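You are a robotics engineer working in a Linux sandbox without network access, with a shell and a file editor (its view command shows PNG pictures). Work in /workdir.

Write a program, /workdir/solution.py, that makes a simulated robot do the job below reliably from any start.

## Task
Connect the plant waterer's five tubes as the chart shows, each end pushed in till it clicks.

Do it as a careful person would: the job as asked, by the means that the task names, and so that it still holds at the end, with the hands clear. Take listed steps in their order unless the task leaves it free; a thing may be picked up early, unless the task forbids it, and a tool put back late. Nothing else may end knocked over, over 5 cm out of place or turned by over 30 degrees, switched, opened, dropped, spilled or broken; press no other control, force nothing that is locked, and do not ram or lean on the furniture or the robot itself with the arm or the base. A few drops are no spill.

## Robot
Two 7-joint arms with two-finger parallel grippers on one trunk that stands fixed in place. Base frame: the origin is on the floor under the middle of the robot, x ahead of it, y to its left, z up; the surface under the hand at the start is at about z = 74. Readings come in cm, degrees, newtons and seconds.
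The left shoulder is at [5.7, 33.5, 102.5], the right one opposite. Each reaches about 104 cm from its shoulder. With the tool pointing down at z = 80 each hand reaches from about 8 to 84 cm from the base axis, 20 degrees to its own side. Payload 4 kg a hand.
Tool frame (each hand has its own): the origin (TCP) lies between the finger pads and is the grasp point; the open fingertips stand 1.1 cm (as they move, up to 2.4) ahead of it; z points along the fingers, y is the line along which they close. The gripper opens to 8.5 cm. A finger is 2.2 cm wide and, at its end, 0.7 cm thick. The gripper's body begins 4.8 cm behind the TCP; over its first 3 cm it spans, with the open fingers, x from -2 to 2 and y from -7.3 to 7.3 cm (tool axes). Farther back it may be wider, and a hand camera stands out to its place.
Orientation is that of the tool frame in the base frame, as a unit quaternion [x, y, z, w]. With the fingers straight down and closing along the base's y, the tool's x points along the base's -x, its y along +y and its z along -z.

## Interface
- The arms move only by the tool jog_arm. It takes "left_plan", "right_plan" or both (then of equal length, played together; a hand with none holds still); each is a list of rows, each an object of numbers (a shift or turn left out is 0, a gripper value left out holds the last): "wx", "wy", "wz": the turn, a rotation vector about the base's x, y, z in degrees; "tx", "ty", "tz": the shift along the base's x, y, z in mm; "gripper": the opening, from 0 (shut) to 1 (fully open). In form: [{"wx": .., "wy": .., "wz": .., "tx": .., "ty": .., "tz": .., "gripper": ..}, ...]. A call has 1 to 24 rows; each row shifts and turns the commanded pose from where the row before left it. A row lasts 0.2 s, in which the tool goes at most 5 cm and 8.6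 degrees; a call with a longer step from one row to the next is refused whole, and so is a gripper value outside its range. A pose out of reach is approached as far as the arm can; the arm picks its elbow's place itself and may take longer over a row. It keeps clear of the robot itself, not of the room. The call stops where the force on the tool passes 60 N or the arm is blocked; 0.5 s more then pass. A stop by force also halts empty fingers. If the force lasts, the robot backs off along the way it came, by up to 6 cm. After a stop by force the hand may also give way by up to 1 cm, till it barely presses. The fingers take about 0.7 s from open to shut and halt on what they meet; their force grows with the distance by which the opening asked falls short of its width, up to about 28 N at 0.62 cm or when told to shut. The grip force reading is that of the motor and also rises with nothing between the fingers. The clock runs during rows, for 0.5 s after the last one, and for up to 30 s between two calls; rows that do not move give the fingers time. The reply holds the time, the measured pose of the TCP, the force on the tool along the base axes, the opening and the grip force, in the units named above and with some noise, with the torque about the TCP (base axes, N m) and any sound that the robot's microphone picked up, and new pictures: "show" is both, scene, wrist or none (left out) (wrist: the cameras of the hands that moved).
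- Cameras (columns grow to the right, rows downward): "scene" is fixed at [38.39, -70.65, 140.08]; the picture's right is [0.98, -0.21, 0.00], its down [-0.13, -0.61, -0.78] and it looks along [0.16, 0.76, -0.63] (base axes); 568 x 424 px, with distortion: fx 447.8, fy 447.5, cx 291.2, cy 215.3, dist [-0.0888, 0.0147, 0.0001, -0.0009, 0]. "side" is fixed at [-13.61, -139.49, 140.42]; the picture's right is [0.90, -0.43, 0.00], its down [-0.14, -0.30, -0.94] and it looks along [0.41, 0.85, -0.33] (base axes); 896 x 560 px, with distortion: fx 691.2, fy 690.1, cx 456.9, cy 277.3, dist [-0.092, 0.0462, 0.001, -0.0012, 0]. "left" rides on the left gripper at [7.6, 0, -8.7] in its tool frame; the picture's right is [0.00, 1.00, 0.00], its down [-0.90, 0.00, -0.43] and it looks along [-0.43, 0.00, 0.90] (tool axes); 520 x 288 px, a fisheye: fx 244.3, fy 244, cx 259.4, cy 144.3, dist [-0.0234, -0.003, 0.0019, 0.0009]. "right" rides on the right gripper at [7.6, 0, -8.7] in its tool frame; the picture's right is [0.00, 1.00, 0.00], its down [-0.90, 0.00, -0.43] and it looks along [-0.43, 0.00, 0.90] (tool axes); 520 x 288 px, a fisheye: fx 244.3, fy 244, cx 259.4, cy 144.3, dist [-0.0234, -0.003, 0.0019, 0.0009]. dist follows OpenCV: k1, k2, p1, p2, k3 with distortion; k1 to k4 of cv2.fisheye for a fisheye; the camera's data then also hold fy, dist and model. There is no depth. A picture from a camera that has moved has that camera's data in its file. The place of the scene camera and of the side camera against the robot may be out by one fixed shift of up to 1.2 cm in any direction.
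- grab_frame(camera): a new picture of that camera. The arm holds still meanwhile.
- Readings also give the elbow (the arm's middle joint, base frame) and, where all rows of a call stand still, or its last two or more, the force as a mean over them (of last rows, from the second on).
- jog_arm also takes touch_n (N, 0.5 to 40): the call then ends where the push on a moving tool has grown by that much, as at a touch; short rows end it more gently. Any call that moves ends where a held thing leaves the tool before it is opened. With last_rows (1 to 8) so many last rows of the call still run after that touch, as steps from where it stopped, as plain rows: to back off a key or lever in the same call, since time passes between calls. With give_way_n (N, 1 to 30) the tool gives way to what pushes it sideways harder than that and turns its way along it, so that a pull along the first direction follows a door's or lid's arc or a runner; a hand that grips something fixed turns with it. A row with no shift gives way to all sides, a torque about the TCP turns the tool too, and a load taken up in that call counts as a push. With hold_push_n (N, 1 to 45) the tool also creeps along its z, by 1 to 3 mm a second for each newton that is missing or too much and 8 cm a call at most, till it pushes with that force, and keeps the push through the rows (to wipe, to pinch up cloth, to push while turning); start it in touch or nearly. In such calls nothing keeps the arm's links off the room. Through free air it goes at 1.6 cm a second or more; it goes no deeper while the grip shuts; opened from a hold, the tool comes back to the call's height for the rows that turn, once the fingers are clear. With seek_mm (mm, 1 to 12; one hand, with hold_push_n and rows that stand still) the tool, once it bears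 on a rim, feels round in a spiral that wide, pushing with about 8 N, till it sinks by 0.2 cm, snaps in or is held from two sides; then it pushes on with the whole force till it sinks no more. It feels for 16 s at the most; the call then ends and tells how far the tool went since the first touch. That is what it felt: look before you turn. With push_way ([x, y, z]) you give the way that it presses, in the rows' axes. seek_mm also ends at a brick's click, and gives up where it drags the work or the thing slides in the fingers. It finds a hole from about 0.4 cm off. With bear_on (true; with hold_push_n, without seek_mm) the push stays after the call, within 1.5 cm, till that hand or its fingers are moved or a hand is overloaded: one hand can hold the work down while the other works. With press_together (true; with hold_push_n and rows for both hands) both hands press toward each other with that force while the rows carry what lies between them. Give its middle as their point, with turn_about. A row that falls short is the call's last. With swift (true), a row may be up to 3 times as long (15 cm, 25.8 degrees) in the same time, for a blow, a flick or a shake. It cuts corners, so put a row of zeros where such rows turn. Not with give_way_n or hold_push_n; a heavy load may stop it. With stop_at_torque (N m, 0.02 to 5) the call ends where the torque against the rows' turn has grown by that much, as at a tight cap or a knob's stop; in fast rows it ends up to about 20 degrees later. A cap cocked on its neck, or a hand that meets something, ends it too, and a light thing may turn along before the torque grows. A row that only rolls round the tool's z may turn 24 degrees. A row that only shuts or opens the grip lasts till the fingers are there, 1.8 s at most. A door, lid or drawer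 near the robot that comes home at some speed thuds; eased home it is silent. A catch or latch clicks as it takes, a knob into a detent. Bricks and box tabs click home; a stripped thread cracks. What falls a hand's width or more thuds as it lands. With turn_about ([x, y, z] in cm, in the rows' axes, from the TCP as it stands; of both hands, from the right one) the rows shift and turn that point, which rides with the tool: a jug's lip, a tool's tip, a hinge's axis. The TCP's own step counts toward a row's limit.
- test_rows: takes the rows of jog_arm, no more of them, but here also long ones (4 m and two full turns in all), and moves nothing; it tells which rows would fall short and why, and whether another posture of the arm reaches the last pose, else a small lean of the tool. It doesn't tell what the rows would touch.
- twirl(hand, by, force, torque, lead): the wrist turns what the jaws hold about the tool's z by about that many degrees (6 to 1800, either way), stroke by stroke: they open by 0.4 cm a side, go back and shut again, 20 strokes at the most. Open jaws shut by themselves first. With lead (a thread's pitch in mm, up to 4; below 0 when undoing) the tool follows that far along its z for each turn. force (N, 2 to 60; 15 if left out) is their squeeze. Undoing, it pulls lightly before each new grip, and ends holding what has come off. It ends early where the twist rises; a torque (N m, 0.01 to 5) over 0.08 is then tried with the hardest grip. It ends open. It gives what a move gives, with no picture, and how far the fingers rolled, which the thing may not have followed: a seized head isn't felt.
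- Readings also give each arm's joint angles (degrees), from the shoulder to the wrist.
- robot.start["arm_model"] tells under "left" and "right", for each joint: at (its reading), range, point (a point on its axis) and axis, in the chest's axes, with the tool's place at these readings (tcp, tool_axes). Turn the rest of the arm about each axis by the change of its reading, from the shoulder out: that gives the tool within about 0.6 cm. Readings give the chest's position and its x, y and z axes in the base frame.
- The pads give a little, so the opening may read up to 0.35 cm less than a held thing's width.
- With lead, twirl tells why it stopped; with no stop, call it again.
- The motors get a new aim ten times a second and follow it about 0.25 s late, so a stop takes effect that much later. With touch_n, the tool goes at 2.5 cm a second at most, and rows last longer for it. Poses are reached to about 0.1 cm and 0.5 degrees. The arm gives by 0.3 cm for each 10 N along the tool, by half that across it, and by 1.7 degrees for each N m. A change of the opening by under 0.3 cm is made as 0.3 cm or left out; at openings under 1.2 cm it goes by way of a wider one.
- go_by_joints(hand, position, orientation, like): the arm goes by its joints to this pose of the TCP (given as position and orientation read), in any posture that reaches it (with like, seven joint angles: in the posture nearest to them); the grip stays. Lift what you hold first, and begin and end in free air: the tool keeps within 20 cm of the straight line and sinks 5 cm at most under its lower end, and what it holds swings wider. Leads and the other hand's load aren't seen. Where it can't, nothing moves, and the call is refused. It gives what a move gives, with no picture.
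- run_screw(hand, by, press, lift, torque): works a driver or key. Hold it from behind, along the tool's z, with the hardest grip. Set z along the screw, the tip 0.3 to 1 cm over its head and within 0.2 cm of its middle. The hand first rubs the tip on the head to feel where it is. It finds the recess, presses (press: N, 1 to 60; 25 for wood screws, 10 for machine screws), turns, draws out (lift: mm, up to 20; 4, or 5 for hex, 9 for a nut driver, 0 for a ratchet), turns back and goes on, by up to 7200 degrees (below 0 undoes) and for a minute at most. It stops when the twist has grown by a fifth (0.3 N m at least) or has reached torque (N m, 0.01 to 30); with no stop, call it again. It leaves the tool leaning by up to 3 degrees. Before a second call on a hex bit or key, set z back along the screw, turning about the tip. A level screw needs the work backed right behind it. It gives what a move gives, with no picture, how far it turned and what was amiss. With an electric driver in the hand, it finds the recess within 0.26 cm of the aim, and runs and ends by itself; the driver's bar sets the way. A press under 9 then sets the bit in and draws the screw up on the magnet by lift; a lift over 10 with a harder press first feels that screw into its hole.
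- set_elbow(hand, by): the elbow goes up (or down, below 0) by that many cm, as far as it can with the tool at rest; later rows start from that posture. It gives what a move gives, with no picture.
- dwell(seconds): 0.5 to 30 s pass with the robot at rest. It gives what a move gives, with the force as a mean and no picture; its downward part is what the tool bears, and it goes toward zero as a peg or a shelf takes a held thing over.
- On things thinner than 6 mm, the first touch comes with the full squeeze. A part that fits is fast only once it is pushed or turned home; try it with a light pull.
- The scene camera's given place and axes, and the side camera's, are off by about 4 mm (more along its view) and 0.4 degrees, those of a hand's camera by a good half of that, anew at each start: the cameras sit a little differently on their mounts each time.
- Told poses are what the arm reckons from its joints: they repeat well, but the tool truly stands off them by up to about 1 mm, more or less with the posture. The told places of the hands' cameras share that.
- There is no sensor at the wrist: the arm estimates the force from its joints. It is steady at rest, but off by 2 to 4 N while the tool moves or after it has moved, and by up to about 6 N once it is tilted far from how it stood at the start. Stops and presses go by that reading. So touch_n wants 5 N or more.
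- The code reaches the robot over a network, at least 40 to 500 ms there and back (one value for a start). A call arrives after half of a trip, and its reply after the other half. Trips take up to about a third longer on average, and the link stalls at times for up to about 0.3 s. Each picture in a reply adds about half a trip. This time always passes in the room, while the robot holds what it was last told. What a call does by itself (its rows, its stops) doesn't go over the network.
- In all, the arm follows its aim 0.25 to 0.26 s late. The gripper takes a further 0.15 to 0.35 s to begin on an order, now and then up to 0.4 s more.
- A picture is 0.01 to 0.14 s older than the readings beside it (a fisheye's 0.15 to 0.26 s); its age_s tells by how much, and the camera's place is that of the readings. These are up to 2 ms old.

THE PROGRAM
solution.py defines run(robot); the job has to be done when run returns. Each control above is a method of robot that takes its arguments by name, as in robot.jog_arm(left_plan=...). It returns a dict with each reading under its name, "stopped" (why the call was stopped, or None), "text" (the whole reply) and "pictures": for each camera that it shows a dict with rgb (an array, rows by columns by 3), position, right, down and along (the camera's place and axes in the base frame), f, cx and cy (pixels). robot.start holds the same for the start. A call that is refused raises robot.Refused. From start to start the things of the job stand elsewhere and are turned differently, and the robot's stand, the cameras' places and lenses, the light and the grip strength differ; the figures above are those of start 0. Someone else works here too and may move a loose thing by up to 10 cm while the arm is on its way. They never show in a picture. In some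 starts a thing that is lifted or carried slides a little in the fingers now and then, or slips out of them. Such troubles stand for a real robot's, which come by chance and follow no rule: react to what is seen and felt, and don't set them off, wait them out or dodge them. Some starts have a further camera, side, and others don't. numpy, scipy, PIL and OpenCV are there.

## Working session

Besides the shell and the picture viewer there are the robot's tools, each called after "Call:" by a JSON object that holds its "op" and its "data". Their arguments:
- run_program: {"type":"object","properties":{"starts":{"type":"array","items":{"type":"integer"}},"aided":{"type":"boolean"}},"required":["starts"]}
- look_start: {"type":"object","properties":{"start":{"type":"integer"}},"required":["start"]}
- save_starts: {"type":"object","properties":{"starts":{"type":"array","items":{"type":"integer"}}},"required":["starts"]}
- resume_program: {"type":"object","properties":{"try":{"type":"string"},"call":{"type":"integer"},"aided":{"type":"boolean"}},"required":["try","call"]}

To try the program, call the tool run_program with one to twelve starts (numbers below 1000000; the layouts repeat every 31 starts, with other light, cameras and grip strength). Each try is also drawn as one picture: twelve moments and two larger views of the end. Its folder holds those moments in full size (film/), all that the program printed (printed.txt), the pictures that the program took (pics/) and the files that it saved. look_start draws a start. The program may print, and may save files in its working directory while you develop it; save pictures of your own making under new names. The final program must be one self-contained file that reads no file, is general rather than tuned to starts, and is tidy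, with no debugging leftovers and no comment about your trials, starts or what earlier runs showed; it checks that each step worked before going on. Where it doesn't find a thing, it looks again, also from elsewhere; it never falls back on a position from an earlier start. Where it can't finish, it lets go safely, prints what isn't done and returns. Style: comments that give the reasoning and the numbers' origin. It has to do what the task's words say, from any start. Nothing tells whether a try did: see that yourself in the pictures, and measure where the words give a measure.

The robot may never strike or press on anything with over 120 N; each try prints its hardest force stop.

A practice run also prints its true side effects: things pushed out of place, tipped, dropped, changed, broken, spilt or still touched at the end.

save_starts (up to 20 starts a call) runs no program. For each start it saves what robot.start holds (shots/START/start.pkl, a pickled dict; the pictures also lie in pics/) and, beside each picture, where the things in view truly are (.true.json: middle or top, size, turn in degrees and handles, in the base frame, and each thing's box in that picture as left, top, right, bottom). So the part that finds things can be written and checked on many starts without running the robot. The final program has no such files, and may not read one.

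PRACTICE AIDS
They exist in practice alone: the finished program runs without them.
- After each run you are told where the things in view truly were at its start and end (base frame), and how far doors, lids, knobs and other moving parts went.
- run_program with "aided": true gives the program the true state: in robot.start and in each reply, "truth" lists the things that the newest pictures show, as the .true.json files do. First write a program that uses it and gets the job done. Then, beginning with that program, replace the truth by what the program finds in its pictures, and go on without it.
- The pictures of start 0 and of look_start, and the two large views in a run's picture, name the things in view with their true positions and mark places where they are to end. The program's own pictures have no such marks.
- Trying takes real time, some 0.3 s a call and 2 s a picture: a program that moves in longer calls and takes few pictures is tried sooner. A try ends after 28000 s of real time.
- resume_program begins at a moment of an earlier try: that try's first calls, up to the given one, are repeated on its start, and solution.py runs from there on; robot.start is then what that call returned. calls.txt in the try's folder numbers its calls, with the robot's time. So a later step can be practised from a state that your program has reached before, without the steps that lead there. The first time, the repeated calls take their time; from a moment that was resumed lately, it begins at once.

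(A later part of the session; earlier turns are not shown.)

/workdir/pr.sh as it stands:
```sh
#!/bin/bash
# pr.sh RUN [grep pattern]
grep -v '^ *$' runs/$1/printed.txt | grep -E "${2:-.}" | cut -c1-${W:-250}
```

```bash
cd /workdir && wc -l src/*.py dev.py && cat src/d_task.py
```

```text
   79 src/a_base.py
  493 src/b_vision.py
  245 src/c_motion.py
  644 src/d_task.py
   43 dev.py
 1504 total


# ---------------------------------------------------------------------------- the job

# The chart: each tube's port on the pump, the part and port at its far end, and the hand that
# serves the pump. The other hand comes from its own side, so the inner ports go first.
CHART = {"red": ("1", "trough", "ROCKET", "right"), "yellow": ("2", "trough", "PARSLEY", "right"),
         "green": ("4", "trough", "OREGANO", "left"), "blue": ("3", "trough", "CHARD", "left"),
         "black": ("IN", "tank", "TANK", "right")}

LYING = TABLE + BARREL_R        # height of a plug on the table
RESTING = 88.0                  # and at most that of one that has fallen on the tank
ABOVE = 101.0                   # a TCP this high clears the finished tubes, which arch up to 97
LEVEL = np.array([heading(a) for a in range(0, 360, 10)])
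PICK_OPENING = 2.8              # 0.7 cm to either side of a barrel, and still narrow among tubes
# Where the fingers may come down, in cm along a plug, and their opening. With another plug close
# beside it, they come down narrowly where there is room and then slide up to the barrel.
ENTRIES = [(0.0, PICK_OPENING)] + [(along, 1.9) for along in (0.0, 1.2, -1.2, 2.4, -2.4, 3.6, -3.6)]
TETHERED = 92.0                 # no higher goes a TCP with a tube that is fast in the light pump
RELEASE = 2.2                   # frees a seated plug without reaching the plants 2 cm from it
# For pushing, the fingers cross the barrel at this angle: the tube then passes the hand's body,
# and the pads bear on a line long enough to keep the plug from tipping.
SLANT = 35.0
# The barrel's middle in that grip. With the plug home, the pads' lowest corner is 0.4 cm clear of the port.
HOLD = np.array([0.25, 0.0, 2.1])
SEAT = 1.1                      # how high a barrel's middle then stands over the port
IN_MOUTH = 0.65                 # how deep a spigot goes into its port before the catch
# A port's funnel catches a spigot 0.25 cm off. These shifts (cm back toward the hand's camera,
# and sideways) are tried in turn; the camera's line of sight is the least certain direction.
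SHIFTS = ((0, 0), (0.27, 0), (-0.27, 0), (0, 0.25), (0, -0.25), (0.55, 0), (-0.55, 0))
# Points on the outside of a hand at PICK_OPENING, in the tool's frame: the corners of fingers,
# links and body (z, half sizes along x and y), and the camera.
HAND = np.array([[x * wide, y * long, z] for z, wide, long in
                 ((0, 1.1, 2.3), (-2.2, 1.4, 4.6), (-4.3, 1.9, 5.6), (-6.4, 2, 6.6), (-9, 2, 6.6), (-9, 3.8, 3))
                 for x in (1, -1) for y in (1, -1)] + [[9.5, y, -7.5] for y in (2.5, -2.5)])


def shifted(pose, offset):
    """The pose moved along its own axes."""
    return pose[0] + pose[1] @ offset, pose[1]


def raised(pose, height):
    return np.r_[pose[0][:2], height], pose[1]


def slant_pose(plug, out, slant=SLANT, hold=HOLD):
    """The hand on a plug, coming from the side out, with its fingers slanting toward the spigot."""
    out = unit(out - out @ plug.axis * plug.axis)
    cos, sin = np.cos(np.radians(slant)), np.sin(np.radians(slant))
    x, z = sin * plug.axis + cos * out, cos * plug.axis - sin * out
    axes = np.column_stack([x, np.cross(z, x), z])
    return plug.place - axes @ hold, axes


def grasps(plug):
    """The ways to pick up a plug, as (slant, pose). Square across it is best. Leaning back over
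    the tube keeps the hand's wide links off tall things beside the plug."""
    if plug.axis[2] < -0.7:         # it hangs or stands on its spigot
        return [(SLANT, slant_pose(plug, heading(a))) for a in range(90, 271, 30)]
    # The shut fingertips are at z = 2.37 and stay 0.2 cm or more over what the plug lies on.
    place, axes = slant_pose(plug, Z, 90, np.array([0, 0, 2.0]))
    found = [(90, (place, axes * [-1, -1, 1]))]
    for slant, ahead in ((55, 0.4), (45, 0.45), (35, 0.3)):
        cos, sin = np.cos(np.radians(slant)), np.sin(np.radians(slant))
        hold = [-1.1, 0, 2.37] + 0.5 * np.array([cos, 0, -sin]) + ahead * np.array([sin, 0, cos])
        found.append((slant, slant_pose(plug, Z, slant, hold)))
    return found


def footprint(pose, opening, plug):
    """Where the fingers stand low enough to meet a barrel that lies beside this plug."""
    finger = grid([-1.1, opening / 2 + 0.15, 0], [1.1, opening / 2 + 0.7, 2.37], (0.44, 0.27, 0.59)).reshape(-1, 3)
    points = pose[0] + np.r_[finger, finger * [1, -1, 1]] @ pose[1].T
    return points[points[:, 2] < plug.place[2] + 0.8] * [1, 1, 0] + plug.place[2] * Z


def slant_of(held):
    """The angle from the fingers to a held plug's spigot; above 0 toward the camera."""
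    return float(np.degrees(np.arctan2(held.axis[0], held.axis[2])))


def spare(held):
    """How much farther a held plug stands out of the fingers than in the grip for pushing."""
    return float((held.place - HOLD) @ held.axis)


class Job(Rig):
    """A tube is lifted by one plug, so that the other hangs spigot down. The free hand takes that
    one in the grip for pushing; then the first plug is let hang and taken likewise. Both hands
    carry the plugs to their ports and push them home, the pump's first.

    What comes next always follows from what the hands hold, so the job goes on after a mishap.
    """

    def __init__(self, robot):
        super().__init__(robot)
        self.parts = make_parts()
        self.todo = list(CHART)
        self.seated = {}            # by colour: the place of its plug in the pump
        self.tried = []             # grasps begun, as (place, slant, entry), so as not to repeat a bad one
        self.ghosts = []            # places where a closer look showed no plug to pick up
        self.undone = {}            # by colour: what is amiss with a tube that was given up
        self.misses = 0             # mishaps since the last step that worked
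        self.begun = None           # the colour of the tube that was lifted last
        self.slant = SLANT          # for taking the next hanging plug
        self.choose(self.todo[0])

    def choose(self, colour):
        self.colour = colour
        self.near = self.left if CHART[colour][3] == "left" else self.right
        self.far = self.other(self.near)

    def home(self, arm):
        """The azimuth from which a hand takes a hanging plug. At right angles to each other the
        hands stay apart, and each is turned as it will be at its port."""
        return 180 - 5 * arm.side if arm is self.near else 92 * arm.side

    def holders(self):
        return [arm for arm in (self.near, self.far) if arm.held]

    def park(self, arm):
        self.travel(arm, (np.array([42, 27 * arm.side, 114.0]), tool_axes(self.home(arm), 20)), FULL_OPENING)

    # ------------------------------------------------------------------------ finding

    def survey(self):
        """Finds each camera's place on its hand, and the pump, the trough and the tank."""
        shots = {arm: [] for arm in self.arms}
        for x, tilt in ((38, 0), (45, 22)):
            for arm in self.arms:
                self.travel(arm, (np.array([x, 16 * arm.side, 109.0]), tool_axes(180, tilt)), FULL_OPENING)
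                shots[arm].append((self.bare_look(arm), arm.pose))
                arm.grey = shots[arm][0][0].grey
        views = []
        for arm in self.arms:
            arm.mount = find_mount(*zip(*shots[arm]))
            dbg('mount', arm.mount)
            for view, (place, axes) in shots[arm]:
                view.eye += axes @ arm.mount
                for corners in finger_bodies(FULL_OPENING):
                    view.hide(place + corners @ axes.T)
                views.append(view)
        for x, y in ((50, 14), (36, 20), (56, 22)):
            if self.find_parts(views):
                return
            for arm in self.arms:
                self.travel(arm, (np.array([x, y * arm.side, 112.0]), tool_axes(180, 12)))
                views.append(self.look(arm))
        raise Mishap("the pump, the trough or the tank isn't in sight")

    def find_parts(self, views):
        """The pump stands within reach of both hands, and the others within a tube's length of it."""
        pump = self.parts["pump"]
        for name, low, high in (("pump", (25, -25), (65, 25)), ("trough", (4, -20), (26, 12)), ("tank", (0, 8), (28, 38))):
            part, origin = self.parts[name], np.zeros(2) if name == "pump" else pump.place[:2]
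            score, part.place, part.yaw = part.match(views, origin + low, origin + high)
            dbg(name, score, part.place, part.yaw)
            if score < 0.55:
                return False
        return True

    def recheck(self, part, view):
        """Follows a part that has been moved: it then matches better somewhere else. A port's
        pitch away or more, chance matches reach 0.6, so such a one has to be clearly better."""
        spot = part.place[:2]
        there = part.match([view], spot - 1.2, spot + 1.2, part.yaw + np.array([-3, 0, 3]))[0]
        score, place, yaw = part.match([view], spot - 12, spot + 12)
        dbg('recheck', there, score, place - part.place, yaw - part.yaw)
        if score > 0.45 and score - there > (0.002 if dist(place[:2], spot) < 3 else 0.02 if score > 0.62 else 0.08):
            part.place, part.yaw = place, yaw

    def overlook(self, arm, x, y, tilt):
        """A picture from 42 cm up, x ahead of the pump and y to the hand's own side of it."""
        axes = tool_axes(180, tilt)
        eye = np.r_[self.parts["pump"].place[:2] + [x, y * arm.side], TABLE + 42]
        self.park(self.other(arm))
        self.travel(arm, (eye - axes @ CAMERA, axes), FULL_OPENING)
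        return self.look(arm)

    def settle(self, views, colour, plug):
        """Fits a plug; the table gives the height of one that lies on it better than the pictures."""
        fitted = refine_plug(views, colour, plug)
        if fitted.place[2] < LYING + 0.3:
            fitted = refine_plug(views, colour, Plug([*fitted.place[:2], LYING], fitted.axis), (0.6, 0.6, 0.03))
        return fitted

    def loose_plugs(self, views, colour, places, axes):
        """Over 0.8 of a plug's outline meets an edge, and under 0.7 for a tube's bend or a shadow."""
        plugs = [self.settle(views, colour, plug) for plug in find_plugs(views, colour, places, axes, 4)
                 if plug.score > 0.55 and max(tail_score(view, colour, plug) for view in views) > 0.55]
        barred = self.ghosts + ([self.seated[colour]] if colour in self.seated else [])
        return [plug for plug in plugs if plug.score > 0.72 and all(dist(plug.place, spot) > 2 for spot in barred)]

    def next_tube(self):
        """Looks over the table for the next tube, and gives one of its plugs. A tube that lies
        on others goes before them, and so does one that was dropped, or it would be buried."""
        first = self.right if self.todo[0] in ("red", "yellow") else self.left
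        colours = [self.begun] if self.begun in self.todo else self.todo
        pump, views = self.parts["pump"].place * [1, 1, 0], {first: [], self.other(first): []}

        def room(arm, top, step):
            return grid(pump + [-NEAR_EDGE, 22 * arm.side - 24, LYING], pump + [22, 22 * arm.side + 24, top], step)

        # Leaning back a little, a camera sees whole tubes up to the table's edge.
        for x, y in ((-10, 22), (-3, 13)):
            for arm in views:
                views[arm].append(view := self.overlook(arm, x, y, -10))
                self.recheck(self.parts["pump"], view)
                places = room(arm, LYING, 0.15).reshape(-1, 3)
                found = {c: plugs[0] for c in colours if (plugs := self.loose_plugs([view], c, places, LEVEL))}
                under = {c: lies_under(view, c, [o for o in found if o != c], places - 0.3 * Z) for c in found}
                dbg('found', {c: (found[c].place[:2], round(found[c].score, 2), round(under[c], 2)) for c in found})
                if found:
                    self.choose(min(found, key=lambda c: max(under[c], 0.45)))
                    return found[self.colour]
        # None lies flat on the table, so each hand's two pictures are searched in depth.
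        for arm in views:
            for colour in colours:
                for plug in self.loose_plugs(views[arm], colour, room(arm, RESTING, 0.3), directions(-Z, 125, 15)):
                    self.choose(colour)
                    return plug
        self.ghosts, self.begun = [], None
        raise Mishap("no loose plug is in sight")

    # ------------------------------------------------------------------------ taking

    def best_grasp(self, arm, views, plugs):
        """The plug, pose and entry that leave the hand most room. In the costs, 1 is about as bad
        as a finger on a tube, or as one corner of the hand in some thing."""
        options = []
        for plug in plugs:
            crowds = [crowding(view, plug.place) for view in views]
            # Where a tube crosses itself, the spigot of its lower strand is raised; lifting that
            # one would hook the other.
            own = 2 * max(0.9 - plug.score, 0) + 8 * np.clip(plug.axis[2], 0, 0.15)
            for slant, (place, axes) in grasps(plug):
                lean = angle_between(-Z, axes[:, 2])
                # A tube that is fast in the pump can't hang, so its grip has to do for the push.
                if lean > 50 or self.colour in self.seated and slant > 45:
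                    continue
                places = place + np.outer([along for along, _ in ENTRIES], plug.axis * [1, 1, 0])
                hands = places[:, None] + HAND @ axes.T
                bumps = (np.min([clutter(view, hands, self.parts) for view in views], axis=0)
                         + sum(ramp(part.gap(hands), 1.3, -1.3) for part in self.parts.values())).sum(1)
                for entry, start, bump in zip(ENTRIES, places, np.maximum(bumps, bumps[0])):
                    spots = footprint((start, axes), entry[1], plug)
                    crowd = np.mean([view.at(image, spots) for view, image in zip(views, crowds)], axis=0).max()
                    again = sum((s == slant) + (e == entry) for spot, s, e in self.tried if dist(spot, plug.place) < 1.5)
                    cost = own + 0.02 * lean + bump + 5 * crowd ** 3 + 0.2 * abs(entry[0]) + again
                    options.append((cost + 0.3 * (entry != ENTRIES[0]), plug, slant, (place, axes), entry))
        options.sort(key=lambda option: option[0])
        dbg('grasps', [(o[1].place[:2].round(), o[2], o[4], round(float(o[0]), 1)) for o in options[:5]])
        for _, plug, slant, pose, entry in options[:12]:
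            if arm.reaches(shifted(pose, [0, 0, -7])):
                self.tried.append((plug.place, slant, entry))
                return plug, pose, entry
        return None

    def pick_up(self, seen):
        tethered = self.colour in self.seated
        arm = self.far if tethered else self.left if seen.place[1] > self.parts["pump"].place[1] else self.right
< truncated lines 270-376 >
....move({holder: (holder.place + rise * Z, lean @ holder.axes)}, 2, must_arrive=False)
            plug = self.spot_hanging(arm, below, back)
            dbg('raised', rise, *(plug and (plug.place, plug.axis, plug.score, 'true', true_near(self.colour, plug.place)) or ()))
        if not plug:
            raise Mishap("the hanging plug isn't in sight")
        # The tube has to pass the hand's body, so the hand comes at a right angle or more to its
        # way up to the holder.
        away = np.sign(wrap(self.home(arm) - back))
        angle = away * wrap(self.home(arm) - azimuth_of(holder.place - plug.place))
        dbg('angle', angle)
        self.close_on(arm, plug, heading(self.home(arm) + away * np.clip(90 - angle, 0, 25)))

    def close_on(self, arm, plug, out):
        """Brings the fingers round a hanging plug and shuts them. It may still creep, so only
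        pictures from near by count: two from 6.5 cm off, and two from between the fingers."""
        views = []
        for side in (-3.8, 3.8):
            self.feel(arm, shifted(slant_pose(plug, out, self.slant), [0, side, -6.5]))
            views.append(self.look(arm))
        plug = self.hanging_plug(views, grid(plug.place - 1.5, plug.place + 1.5, 0.15), directions(plug.axis, 12, 5))
        if not plug:
            raise Mishap("the hanging plug has moved")
        dbg('close', plug.place, plug.axis, plug.score, 'true', true_near(self.colour, plug.place) - plug.place)
        pose = slant_pose(plug, out, self.slant)
        self.move({arm: shifted(pose, [0, 0, -5])}, opening={arm: 6.0})
        for side in (1.5, -1.5):
            self.move({arm: shifted(pose, [0, side, 0])}, 1.5)
            views.append(self.look(arm))
        last = refine_plug(views[2:], self.colour, plug)
        dbg('last', (last.place - plug.place) @ arm.axes, last.score, 'true', (true_near(self.colour, plug.place) - plug.place) @ arm.axes)
        if dist(last.place, plug.place) > 0.6 or not shows(views[-1], self.colour, plug):
            self.slant = SLANT + 8      # gives the tube 1.5 cm more room beside the hand's body
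            raise Mishap("the hand has pushed the hanging plug aside")
        self.move({arm: pose}, 1.5, {arm: 4.0})
        held = arm.to_tool(refine_plug(views, self.colour, plug))
        self.grip(arm, Plug(held.place * [1, 0, 1], held.axis * [1, 0, 1]))     # the pads centre it
        arm.ready, self.slant = True, SLANT
        dbg('took', state(arm), arm.held.place, 'true', true_held(self.colour, arm))

    def let_hang(self, arm):
        """Lets this hand's plug hang from the other hand, from close by so that it swings little."""
        holder, out = self.other(arm), heading(self.home(arm))
        pose, below, _ = self.hanging_pose(holder)
        self.move({holder: pose, arm: (below + 11.5 * out + 5 * Z, arm.axes)}, 2)
        dbg('swap', state(*self.arms), true_held(self.colour, holder))
        self.let_go(arm, FULL_OPENING)
        self.move({arm: (below + 16 * out + 12 * Z + (8 * arm.side * Y if arm is self.near else 0), arm.axes)})

    def lay_down(self, arm):
        """Puts the held plug on the table beside the pump. A loose tube then runs away from the
        table's edge, and one that is fast in the pump arches back from a plug that points ahead."""
        tethered, pump = self.colour in self.seated, self.parts["pump"].place * [1, 1, 0]
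        spot = pump + [2 if tethered else -8, 19 * arm.side, 0]
        axes = tool_axes(180 * ((slant_of(arm.held) > 0) != tethered))
        self.travel(arm, (spot + (TETHERED if tethered else 119) * Z, axes))
        self.feel(arm, (spot + (LYING + 3) * Z, axes), must_arrive=False)
        self.let_go(arm, PICK_OPENING)

    # ------------------------------------------------------------------------ plugging in

    def target(self, arm):
        inlet, part, outlet, _ = CHART[self.colour]
        return (self.parts["pump"], inlet) if arm is self.near else (self.parts[part], outlet)

    def port(self, arm):
        part, name = self.target(arm)
        return part.port(name)

    def approach(self, arm):
        """The azimuth toward which a hand leans at its port. At the trough it is 22 degrees off
        the row, which keeps the far finger off the plant behind the port."""
        part = self.target(arm)[0]
        if arm is self.near:
            return 180 + part.yaw
        return part.yaw + 112 * arm.side if part is self.parts["trough"] else 95 * arm.side

    def over_port(self, arm, height, back=0.0, side=0.0):
        """The pose that holds the plug upright with its spigot so high over the port."""
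        azimuth = self.approach(arm)
        axes = tool_axes(azimuth, slant_of(arm.held))
        tip = self.port(arm) + height * Z + back * heading(azimuth) + side * heading(azimuth + 90)
        return tip - axes @ arm.held.tip, axes

    def find_ports(self, arms):
        """Carries the plugs toward their ports, and finds these and the plugs in pictures on the way."""
        def high():
            return {arm: self.over_port(arm, 100 - self.port(arm)[2], 2.5) for arm in arms}

        # Nearly upright, or else from where it is parked, the pump's hand sees the parts whole,
        # which tells one port from the next.
        both, poses = len(arms) == 2, high()
        if both:
            self.move({**poses, self.near: (poses[self.near][0] + 3 * Z, tool_axes(self.approach(self.near), 15))}, 2)
        view = self.look(self.near)
        for arm in arms:
            self.recheck(self.target(arm)[0], view)
        dbg('over', state(*self.arms), *[true_held(self.colour, a) for a in self.arms])
        if both:
            self.move(high(), 2)
        shots = {arm: [] for arm in arms}
        for height, side in ((10 if both else 5.5, 0), (4.5, 3.5), (4.5, -3.5)):
            self.move({arm: self.over_port(arm, height, 2.5, side) for arm in arms}, 2, may_unwind=not both)
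            for arm in arms:
                shots[arm].append((self.look(arm), arm.to_room(arm.held)))
        for arm in arms:
            views, plugs = zip(*shots[arm])
            place, share = find_port(views, self.port(arm), 1.5)
            dbg('port', self.port(arm), place, share)
            if share < 0.5 + 0.2 * dist(place[:2], self.port(arm)[:2]):     # a port has 0.7 or more
                raise Mishap("a port isn't where it should be")
            part = self.target(arm)[0]
            part.place = part.place + (place - self.port(arm)) * [1, 1, 0]
            slide = slide_of(views, self.colour, plugs)
            dbg('slide', arm.name, slide, 'true', (true_held(self.colour, arm) - arm.held.place) @ arm.held.axis)
            if abs(slide) > 0.22:   # less is within the measure's scatter
                arm.held = Plug(arm.held.place + slide * arm.held.axis, arm.held.axis)
            # Farther back the spigot can't get into the mouth; farther out the pads barely hold.
            if both and abs(spare(arm.held)) > 0.8:
                arm.ready = False
                raise Mishap(f"the plug has slid in the {arm.name} hand")

    def depth(self, arm):
        """How deep the spigot is in its port: 0 on the rim and 1 at home."""
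        return self.port(arm)[2] - arm.to_room(arm.held).tip[2]

    def push(self, arm, force):
        """One push, which eases off once it has reached the force. The rows lean a little toward
        the shoulder, as the arm gives the other way when it presses."""
        step = 2.0 * (0.17 * unit((arm.points[1] - arm.place) * [1, 1, 0]) - Z)
        self.jog({arm: [dict(zip(("tx", "ty", "tz"), map(float, step)))] * 16}, touch_n=force)
        dbg('pushed', arm.name, arm.to_room(arm.held).tip - self.port(arm), arm.force, arm.opening, self.clicks, true_held(self.colour, arm))

    def regrip(self, arm):
        """Takes a plug anew while it stands in the port's mouth. One that doesn't stand there
        gets away, and is then taken again as it hangs."""
        held = Plug(arm.held.place - spare(arm.held) * arm.held.axis, arm.held.axis)
        self.let_go(arm, RELEASE)
        height = self.port(arm)[2] - IN_MOUTH - (arm.axes @ held.tip)[2]
        self.move({arm: raised(arm.pose, height)}, 0.5, must_arrive=False)
        self.grip(arm, held)
        dbg('regrip', arm.held.place, true_held(self.colour, arm), [(e['centre'], e['tilt']) for e in SPY.ends(self.colour)])

    def push_home(self, arm):
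        """Pushes till the plug clicks, which takes some 16 N, and tells whether it did.

        A plug that bears on the rim or jams aslant is eased up and shifted. Once in the mouth it
        is never pulled out, for it sticks there hard enough to lift the pump.
        """
        clicks = self.clicks
        for attempt, (back, side) in enumerate(SHIFTS):
            if attempt:
                dbg('shift', back, side)
                self.move({arm: self.over_port(arm, min(0.25 - self.depth(arm), 0.3), back, side)}, 0.5,
                          must_arrive=False)
            for again in (False, True):
                if self.clicks == clicks:
                    self.push(arm, 22 if attempt < 2 else 28)
                if self.clicks > clicks:
                    return True
                # With the plug too far back in the fingers, their tips meet the port before it is home.
                bottomed = self.depth(arm) - spare(arm.held) > 1.1
                if again or not (bottomed or self.depth(arm) > 0.35 and attempt in (2, 4, 6)):
                    break
                self.regrip(arm)
        if self.depth(arm) > 0.35:
            return False
        arm.ready = self.colour in self.seated      # if it can, it takes the plug anew
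        raise Mishap("the plug doesn't go into its port")

    def plug_in(self):
        arms = self.holders()
        self.find_ports(arms)
        for height, back, speed in ((4.0, 2.5, 2), (3.5, 0, 2), (0.4, 0, 1)):
            self.move({arm: self.over_port(arm, height, back) for arm in arms}, speed)
        dbg('hover', state(*self.arms), *[true_held(self.colour, a) for a in self.arms])
        for arm in arms:
            if not self.push_home(arm):
                self.undone[self.colour] = "has an end that didn't click"
            self.seated.setdefault(self.colour, self.port(arm) + SEAT * Z)
            self.let_go(arm, RELEASE)
        self.todo.remove(self.colour)
        dbg('DONE', self.colour)
        self.withdraw()

    # ------------------------------------------------------------------------ the whole

    def withdraw(self):
        """Takes the hands up and apart. An empty one first backs out the way it came."""
        empty = [arm for arm in self.arms if not arm.held]
        for arm in empty:
            if arm.opening < RELEASE - 0.3:
                self.let_go(arm, PICK_OPENING)
        if backing := [arm for arm in empty if arm.place[2] < ABOVE or arm.opening < 8 and self.other(arm).held]:
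            self.move({arm: shifted(arm.pose, [0, 0, -6]) for arm in backing}, 1.5, must_arrive=False)
        goals = {}
        for arm in self.arms:
            height = TETHERED if arm.held and self.colour in self.seated else ABOVE + 3
            if arm.place[2] < height:
                lean, spin = lean_and_spin(arm.axes)
                goals[arm] = raised((arm.place, tool_axes(spin, min(np.degrees(np.linalg.norm(lean)), 25))), height)
        if goals:
            self.move(goals, 3, must_arrive=False)
        if len(empty) == 2:
            self.move({arm: (np.array([44, 25 * arm.side, 112.0]), tool_axes(lean_and_spin(arm.axes)[1]))
                       for arm in self.arms}, may_unwind=True, must_arrive=False)
        elif empty and self.colour in self.seated:
            self.park(empty[0])

    def step(self):
        holders = self.holders()
        if not holders:
            self.pick_up(self.next_tube())
        elif self.misses >= 3 or self.colour not in self.todo:      # begin this tube anew
            self.let_hang(holders[0]) if len(holders) == 2 else self.lay_down(holders[0])
            self.withdraw()
            if self.holders():
                return
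        elif len(holders) == 1 and self.colour not in self.seated:
            self.take_hanging(self.other(holders[0]))
        elif not all(arm.ready for arm in holders):
            self.let_hang(next(arm for arm in holders if not arm.ready))
        else:
            self.plug_in()
        self.misses = 0

    def connect_all(self):
        mishaps, shaken = dict.fromkeys(CHART, 0), False
        while (self.todo or self.holders()) and sum(mishaps.values()) < 60:
            try:
                if shaken:
                    shaken = False
                    self.withdraw()
                self.step()
            except (Mishap, self.robot.Refused) as mishap:
                colour = self.colour if self.colour in self.todo or self.holders() or not self.todo else self.todo[0]
                print(f"{colour} tube: {mishap}")
                dbg('MISHAP', mishap, state(*self.arms))
                shaken, self.misses = True, self.misses + 1
                mishaps[colour] += 1
                if mishaps[colour] >= 10 and colour in self.todo:
                    self.todo.remove(colour)
                    self.undone[colour] = "is in the pump only" if colour in self.seated else "isn't connected"
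        self.undone.update(dict.fromkeys(self.todo, "isn't connected"))
        if shaken or self.holders():
            for arm in self.holders():
                self.let_go(arm, PICK_OPENING)
            with contextlib.suppress(Mishap, self.robot.Refused):
                self.withdraw()

    def inspect(self):
        """A last look that no plug was pulled out again. In its port a plug scores about 0.5 to 1,
        and an empty port under 0.4."""
        views = [self.overlook(arm, -10, 14, 10) for arm in self.arms]
        self.park(self.right)
        for colour, (inlet, part, outlet, _) in CHART.items():
            for port in (self.parts["pump"].port(inlet), self.parts[part].port(outlet)):
                places = grid(port + [-1.2, -1.2, SEAT], port + [1.2, 1.2, SEAT], 0.15).reshape(-1, 3)
                dbg('seat', colour, np.array([plug_scores(view, colour, places, -Z[None]).max() for view in views]))
                if max(plug_scores(view, colour, places, -Z[None]).max() for view in views) < 0.45:
                    self.undone.setdefault(colour, "isn't seen in both of its ports")


def run(robot):
    job = Job(robot)
    try:
        job.survey()
    except Mishap as mishap:
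        print(f"Not done, no tube is connected: {mishap}.")
        return
    job.connect_all()
    with contextlib.suppress(Mishap, robot.Refused):
        job.inspect()
    for colour, fault in job.undone.items():
        print(f"Not done: the {colour} tube {fault}.")
    if not job.undone:
        print("All five tubes are connected; each end clicked.")
```

```bash
cd /workdir && sed -n 266,385p src/d_task.py
```

```text
            over = raised((seen.place, tool_axes(azimuth_of(-seen.axis))), ABOVE)
            self.travel(arm, shifted(over, [0, side, 0]), PICK_OPENING)
            views.append(self.look(arm))
        # It should lie as it was seen. But one picture gives no height: it may rest on some thing.
        low, high = np.maximum(seen.place - [7, 7, 1.5], [0, -99, LYING - 0.4]), seen.place + [7, 7, 1.6]
        axes = directions(Z, 180, 11)
        alike = axes[abs(np.arcsin(axes[:, 2]) - np.arcsin(seen.axis[2])) < 0.5]
        plugs = (self.loose_plugs(views, self.colour, grid(low, high, 0.2), alike)
                 or self.loose_plugs(views, self.colour, grid(low, [*high[:2], RESTING], 0.3), axes))
        grasp = self.best_grasp(arm, views, plugs)
        if not grasp:
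            self.ghosts.append(seen.place)
            raise Mishap("no plug lies there within reach")
        plug, (place, axes), (along, opening) = grasp
        held = Plug((plug.place - place) @ axes, plug.axis @ axes)

        # A last look from near by tells that the plug is still there, and places it better.
        near = shifted((place + along * plug.axis * [1, 1, 0], axes), [0, 0, -7])
        self.travel(arm, raised(near, ABOVE), opening)
        self.feel(arm, near)
        views.append(self.look(arm))
        if not shows(views[-1], self.colour, plug):
            raise Mishap("the plug is no longer there")
        closer = self.settle(views, self.colour, plug)
        dbg('near', along, opening, plug.place, closer.place, closer.axis, closer.score, 'true', true_near(self.colour, plug.place))
        place = place + closer.place - plug.place
        self.feel(arm, (place + along * closer.axis * [1, 1, 0], axes), 1.0)
        if along:
            self.feel(arm, (place, axes), 1.0)
        self.grip(arm, held)
        arm.ready, self.begun = tethered, self.colour
        dbg('picked', state(arm), held.place, true_held(self.colour, arm))
        if tethered:
            self.move({arm: raised(arm.pose, max(TETHERED, arm.place[2] + 2))}, 2)
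        else:
            self.draw_out(arm)

    def draw_out(self, arm):
        """Takes the tube up. Tubes that lie on it slide off toward its loop, so it is first drawn
        away from the table's edge, and from the things that stand 30 cm or more beside the pump."""
        self.move({arm: raised(arm.pose, arm.place[2] + 8)}, 2)
        ahead, aside = (arm.place - self.parts["pump"].place)[:2] * [1, arm.side]
        way = np.array([np.clip((-2 if aside > 17 else -8) - ahead, 0, 8), -arm.side * np.clip(aside - 20, 0, 8), 0])
        for place in arm.place + np.outer([1, 0.5], way):
            if min(part.gap(place + HAND @ arm.axes.T).min() for part in self.parts.values()) > 2:
                self.feel(arm, (place, arm.axes), must_arrive=False)
                break
        self.move({arm: raised(arm.pose, ABOVE + 2)}, 2)
        # High enough for the free plug to pass over the parts, and out of the other hand's way.
        spin = lean_and_spin(arm.axes)[1]
        self.travel(arm, (np.array([46, 21 * arm.side, 119.0]), tool_axes(spin, 10, 100 * arm.side)))

    def hanging_pose(self, holder):
        """The holder's pose, the point around which the free plug then hangs, and the way from
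        there back toward the holder.

        The offsets are those of the 31 cm tube under its own weight, as seen in pictures. The
        stations leave the free plug 5 cm over the finished tubes and both arms well within reach.
        """
        taker, slant = self.other(holder), slant_of(holder.held)
        if slant < 0:
            back = self.home(taker) - 90 * holder.side
            below = np.array([50, 0, 102.5]) if taker is self.far else np.array([52, 4 * holder.side, 102.5])
            return (below + 9.2 * heading(back) + 18.8 * Z, tool_axes(back + 180, 30, back)), below, back
        back = self.home(holder) + 10 * np.sign(wrap(self.home(taker) - self.home(holder)))
        below = np.array([47, -2 * taker.side, 102.5]) - 4.4 * heading(self.home(taker))
        return (below + 7.6 * heading(back) + 15 * Z, tool_axes(back, slant - SLANT - 3)), below, back

    def hanging_plug(self, views, places, axes, least=0.65):
        for plug in find_plugs(views, self.colour, places, axes, 3):
            plug = refine_plug(views, self.colour, plug)
            dbg('fit', plug.score)
            if plug.score > least:
                return plug
        return None

    def spot_hanging(self, arm, below, back):
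        """Finds the hanging plug in two pictures from afar."""
        holder, out, views = self.other(arm), heading(self.home(arm)), []
        afar = below + 10.8 * out + 10 * Z, tool_axes(self.home(arm), SLANT)
        self.travel(arm, shifted(afar, [0, 4, 0]), FULL_OPENING)
        self.call("dwell", seconds=2.0)     # the plug stops swinging
        views.append(self.look(arm))
        self.move({arm: shifted(afar, [0, -4, 0])})
        views.append(self.look(arm))
        dbg('viewed', state(*self.arms), true_held(self.colour, holder))
        # A tube keeps some of the bends it is given, so one that was handled may hang far off.
        box = 4.5 + 3 * abs(out)
        usual = grid(below - box, below + box, 0.22), directions(0.32 * heading(back) - Z, 25, 8)
        wide = grid(below - [12, 12, 14], below + [12, 12, 8], 0.3), directions(-Z, 100, 11)
        return self.hanging_plug(views, *usual, 0.72) or self.hanging_plug(views, *wide)

    def take_hanging(self, arm):
        """The free hand takes the hanging plug in the grip for pushing."""
        holder = self.other(arm)
        pose, below, back = self.hanging_pose(holder)
        if dist(pose[0], holder.place) > 1:
            self.travel(holder, pose)
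        plug = self.spot_hanging(arm, below, back)
        dbg('hanging', below, *(plug and (plug.place, plug.axis, plug.score, 'true', true_near(self.colour, plug.place)) or ()))
        if (rise := min(below[2] - plug.place[2], 10) if plug else 8) > 3:
            # It hangs among the finished tubes. To go higher, the wrist has to lean toward its shoulder.
            lean = turn(np.cross(Z, holder.points[1] - holder.place), 1.5 * rise)
            self.move({holder: (holder.place + rise * Z, lean @ holder.axes)}, 2, must_arrive=False)
            plug = self.spot_hanging(arm, below, back)
            dbg('raised', rise, *(plug and (plug.place, plug.axis, plug.score, 'true', true_near(self.colour, plug.place)) or ()))
        if not plug:
            raise Mishap("the hanging plug isn't in sight")
        # The tube has to pass the hand's body, so the hand comes at a right angle or more to its
        # way up to the holder.
        away = np.sign(wrap(self.home(arm) - back))
        angle = away * wrap(self.home(arm) - azimuth_of(holder.place - plug.place))
        dbg('angle', angle)
        self.close_on(arm, plug, heading(self.home(arm) + away * np.clip(90 - angle, 0, 25)))

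    def close_on(self, arm, plug, out):
        """Brings the fingers round a hanging plug and shuts them. It may still creep, so only
        pictures from near by count: two from 6.5 cm off, and two from between the fingers."""
        views = []
        for side in (-3.8, 3.8):
```

```bash
cd /workdir && grep -n "def take_hanging" -A62 old/src_026/d_task.py; cat dev.py; cat mis.sh; cat mk.sh
```

```text
361:    def take_hanging(self, arm):
362-        """The free hand takes the hanging plug in the grip for pushing."""
363-        holder, out = self.other(arm), heading(self.home(arm))
364-        pose, below, back = self.hanging_pose(holder)
365-        if dist(pose[0], holder.place) > 1:
366-            self.travel(holder, pose)
367-        self.check_grips()
368-        plug = self.spot_hanging(arm, below, back)
369-        dbg('hanging', below, *(plug and (plug.place, plug.axis, plug.score, 'true', true_near(self.colour, plug.place)) or ()))
370-        if (rise := min(below[2] - plug.place[2], 10) if plug else 8) > 3:
371-            # It hangs among the finished tubes. To go higher, the wrist has to lean toward its shoulder.
372-            lean = turn(np.cross(Z, holder.points[1] - holder.place), 1.5 * rise)
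373-            self.move({holder: (holder.place + rise * Z, lean @ holder.axes)}, 2, must_arrive=False)
374-            plug = self.spot_hanging(arm, below, back)
375-            dbg('raised', rise, *(plug and (plug.place, plug.axis, plug.score, 'true', true_near(self.colour, plug.place)) or ()))
376-        if not plug:
377-            raise Mishap("the hanging plug isn't in sight")
378-
379-        # It may still creep, so two pictures from near by count alone, with a last one from
380-        # between the fingers.
381-        views = []
382-        for side in (-3.8, 3.8):
383-            self.feel(arm, shifted(slant_pose(plug, out), [0, side, -6.5]))
384-            views.append(self.look(arm))
385-        plug = self.hanging_plug(views, grid(plug.place - 1.5, plug.place + 1.5, 0.15), directions(plug.axis, 12, 5))
386-        if not plug:
387-            raise Mishap("the hanging plug has moved")
388-        dbg('close', plug.place, plug.axis, plug.score, 'true', true_near(self.colour, plug.place) - plug.place)
389-        self.move({arm: shifted(slant_pose(plug, out), [0, 0, -5])}, opening={arm: 4.0})
390-        self.move({arm: slant_pose(plug, out)}, 1.5)
391-        views.append(self.look(arm))
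392-        if not shows(views[-1], self.colour, plug):
393-            raise Mishap("the hanging plug isn't between the fingers")
394-        held = arm.to_tool(refine_plug(views, self.colour, plug))
395-        self.grip(arm, 0)
396-        arm.held, arm.ready = Plug(held.place * [1, 0, 1], held.axis * [1, 0, 1]), True     # the pads centre it
397-        dbg('took', state(arm), arm.held.place, 'true', true_held(self.colour, arm))
398-        self.check_grips()
399-
400-    def let_hang(self, arm):
401-        """Lets this hand's plug hang from the other hand, from close by so that it swings little."""
402-        holder, out = self.other(arm), heading(self.home(arm))
403-        pose, below, _ = self.hanging_pose(holder)
404-        self.move({holder: pose, arm: (below + 11.5 * out + 5 * Z, arm.axes)}, 2)
405-        dbg('swap', state(*self.arms), true_held(self.colour, holder))
406-        self.check_grips()
407-        self.let_go(arm, FULL_OPENING)
408-        self.move({arm: (below + 16 * out + 12 * Z + (8 * arm.side * Y if arm is self.near else 0), arm.axes)})
409-
410-    def lay_down(self, arm):
411-        """Puts the held plug on the table beside the pump. A loose tube then runs away from the
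412-        table's edge, and one that is fast in the pump arches back from a plug that points ahead."""
413-        tethered, pump = self.colour in self.seated, self.parts["pump"].place * [1, 1, 0]
414-        spot = pump + [2 if tethered else -8, 19 * arm.side, 0]
415-        axes = tool_axes(180 * ((slant_of(arm.held) > 0) != tethered))
416-        self.travel(arm, (spot + (TETHERED if tethered else 119) * Z, axes))
417-        self.feel(arm, (spot + (LYING + 3) * Z, axes), must_arrive=False)
418-        self.let_go(arm, PICK_OPENING)
419-
420-    # ------------------------------------------------------------------------ plugging in
421-
422-    def target(self, arm):
423-        inlet, part, outlet, _ = CHART[self.colour]


import pickle, time as _time, traceback
class Spy:
    def __init__(s, robot):
        s._r=robot; s.start=robot.start; s.Refused=robot.Refused; s.log=[('start',{},robot.start)]; s.truth=robot.start.get('truth',[]); s.t=0; s.seen={}; s.watch(robot.start)
    def __getattr__(s,n):
        f=getattr(s._r,n)
        def g(**k):
            r=f(**k); s.log.append((n,k,r)); s.truth=r.get('truth',s.truth); s.t=r.get('time_s',s.t)
            snd=[l for l in r['text'].split('\n') if not l.startswith(('left_','right_','chest','time_s','taken','stopped')) and 'joints allow' not in l]
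            if n!='test_rows' and (r.get('stopped') or snd): print(f'   [{len(s.log)-1} {s.t}]',n,'stopped:',r.get('stopped'),'|',snd)
            s.watch(r)
            return r
        return g
    def watch(s,r):
        hands=[np.array(r[a+'_position']) for a in('left','right') if a+'_position' in r]
        for t in r.get('truth',[]):
            if 'connector' in t['name'] or 'centre' not in t: continue
            c=np.array(t['centre']); old=s.seen.setdefault(t['name'],[])
            if 'tube' in t['name'] and (c[2]>75.2 or old and old[0][2]>75.2): s.seen[t['name']]=[c]; continue
            if not old and 'tube' not in t['name']: print(f'   [{len(s.log)-1} {s.t}] NEW',t['name'],c)
            if old and min(dist(c,o) for o in old)>1.2:
                print(f'   [{len(s.log)-1} {s.t}] MOVED',t['name'],old[0],'->',c,'hands',*hands); old.clear()
            if not old or min(dist(c,o) for o in old)>1.2: old.append(c)
    def ends(s,col): return [t for t in s.truth if t['name']==col+' tube connector']
    def save(s): pickle.dump(s.log,open('log.pkl','wb'))
np.set_printoptions(precision=2,suppress=True,linewidth=220)
SPY=None
def dbg(*a):
    print(f'[{len(SPY.log)-1} {SPY.t:.0f}s]',*[round(x,2) if isinstance(x,float) else x for x in a])
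def true_near(col,p):
    E=SPY.ends(col)
    return np.array(min((e['centre'] for e in E),key=lambda c:dist(c,p))) if E else np.full(3,np.nan)
def true_held(col,arm): return (true_near(col,arm.place)-arm.place)@arm.axes
def state(*arms): return ' | '.join(f'{a.name[0]} {a.place} F{a.force} w{a.opening} q{a.joints.round().astype(int)}' for a in arms)
_run=run
def run(robot):
    global SPY
    SPY=spy=Spy(robot); t0=_time.time()
    try: _run(spy)
    except Exception: print(traceback.format_exc())
    finally: spy.save(); print('.'+' '*2950); print('real',round(_time.time()-t0),'sim',spy.t,'calls',len(spy.log)-1)
#!/bin/bash
r=$1; shift
for s in "$@"; do echo -n "== $s: "; W=110 ./pr.sh ${r}_start$s 'MISHAP|INJECT|DONE|Not done|Trace|Error|\] shift|regrip' | sed 's/ l \[.*//; s/ \(left\|right\) \[.*//; s/ [0-9]*s\]/]/; s/MISHAP //; s/regrip.*/regrip/; s/shift.*/shift/' | awk '{k=$0; sub(/^\[[^]]*\] /,"",k); if(k==p){n++}else{if(n)printf " x%d",n+1; n=0; printf "; %s",$0}; p=k} END{if(n)printf " x%d",n+1; print ""}' ; done
#!/bin/bash
cat src/*.py dev.py "$@" > solution.py; python3 -m py_compile solution.py
```

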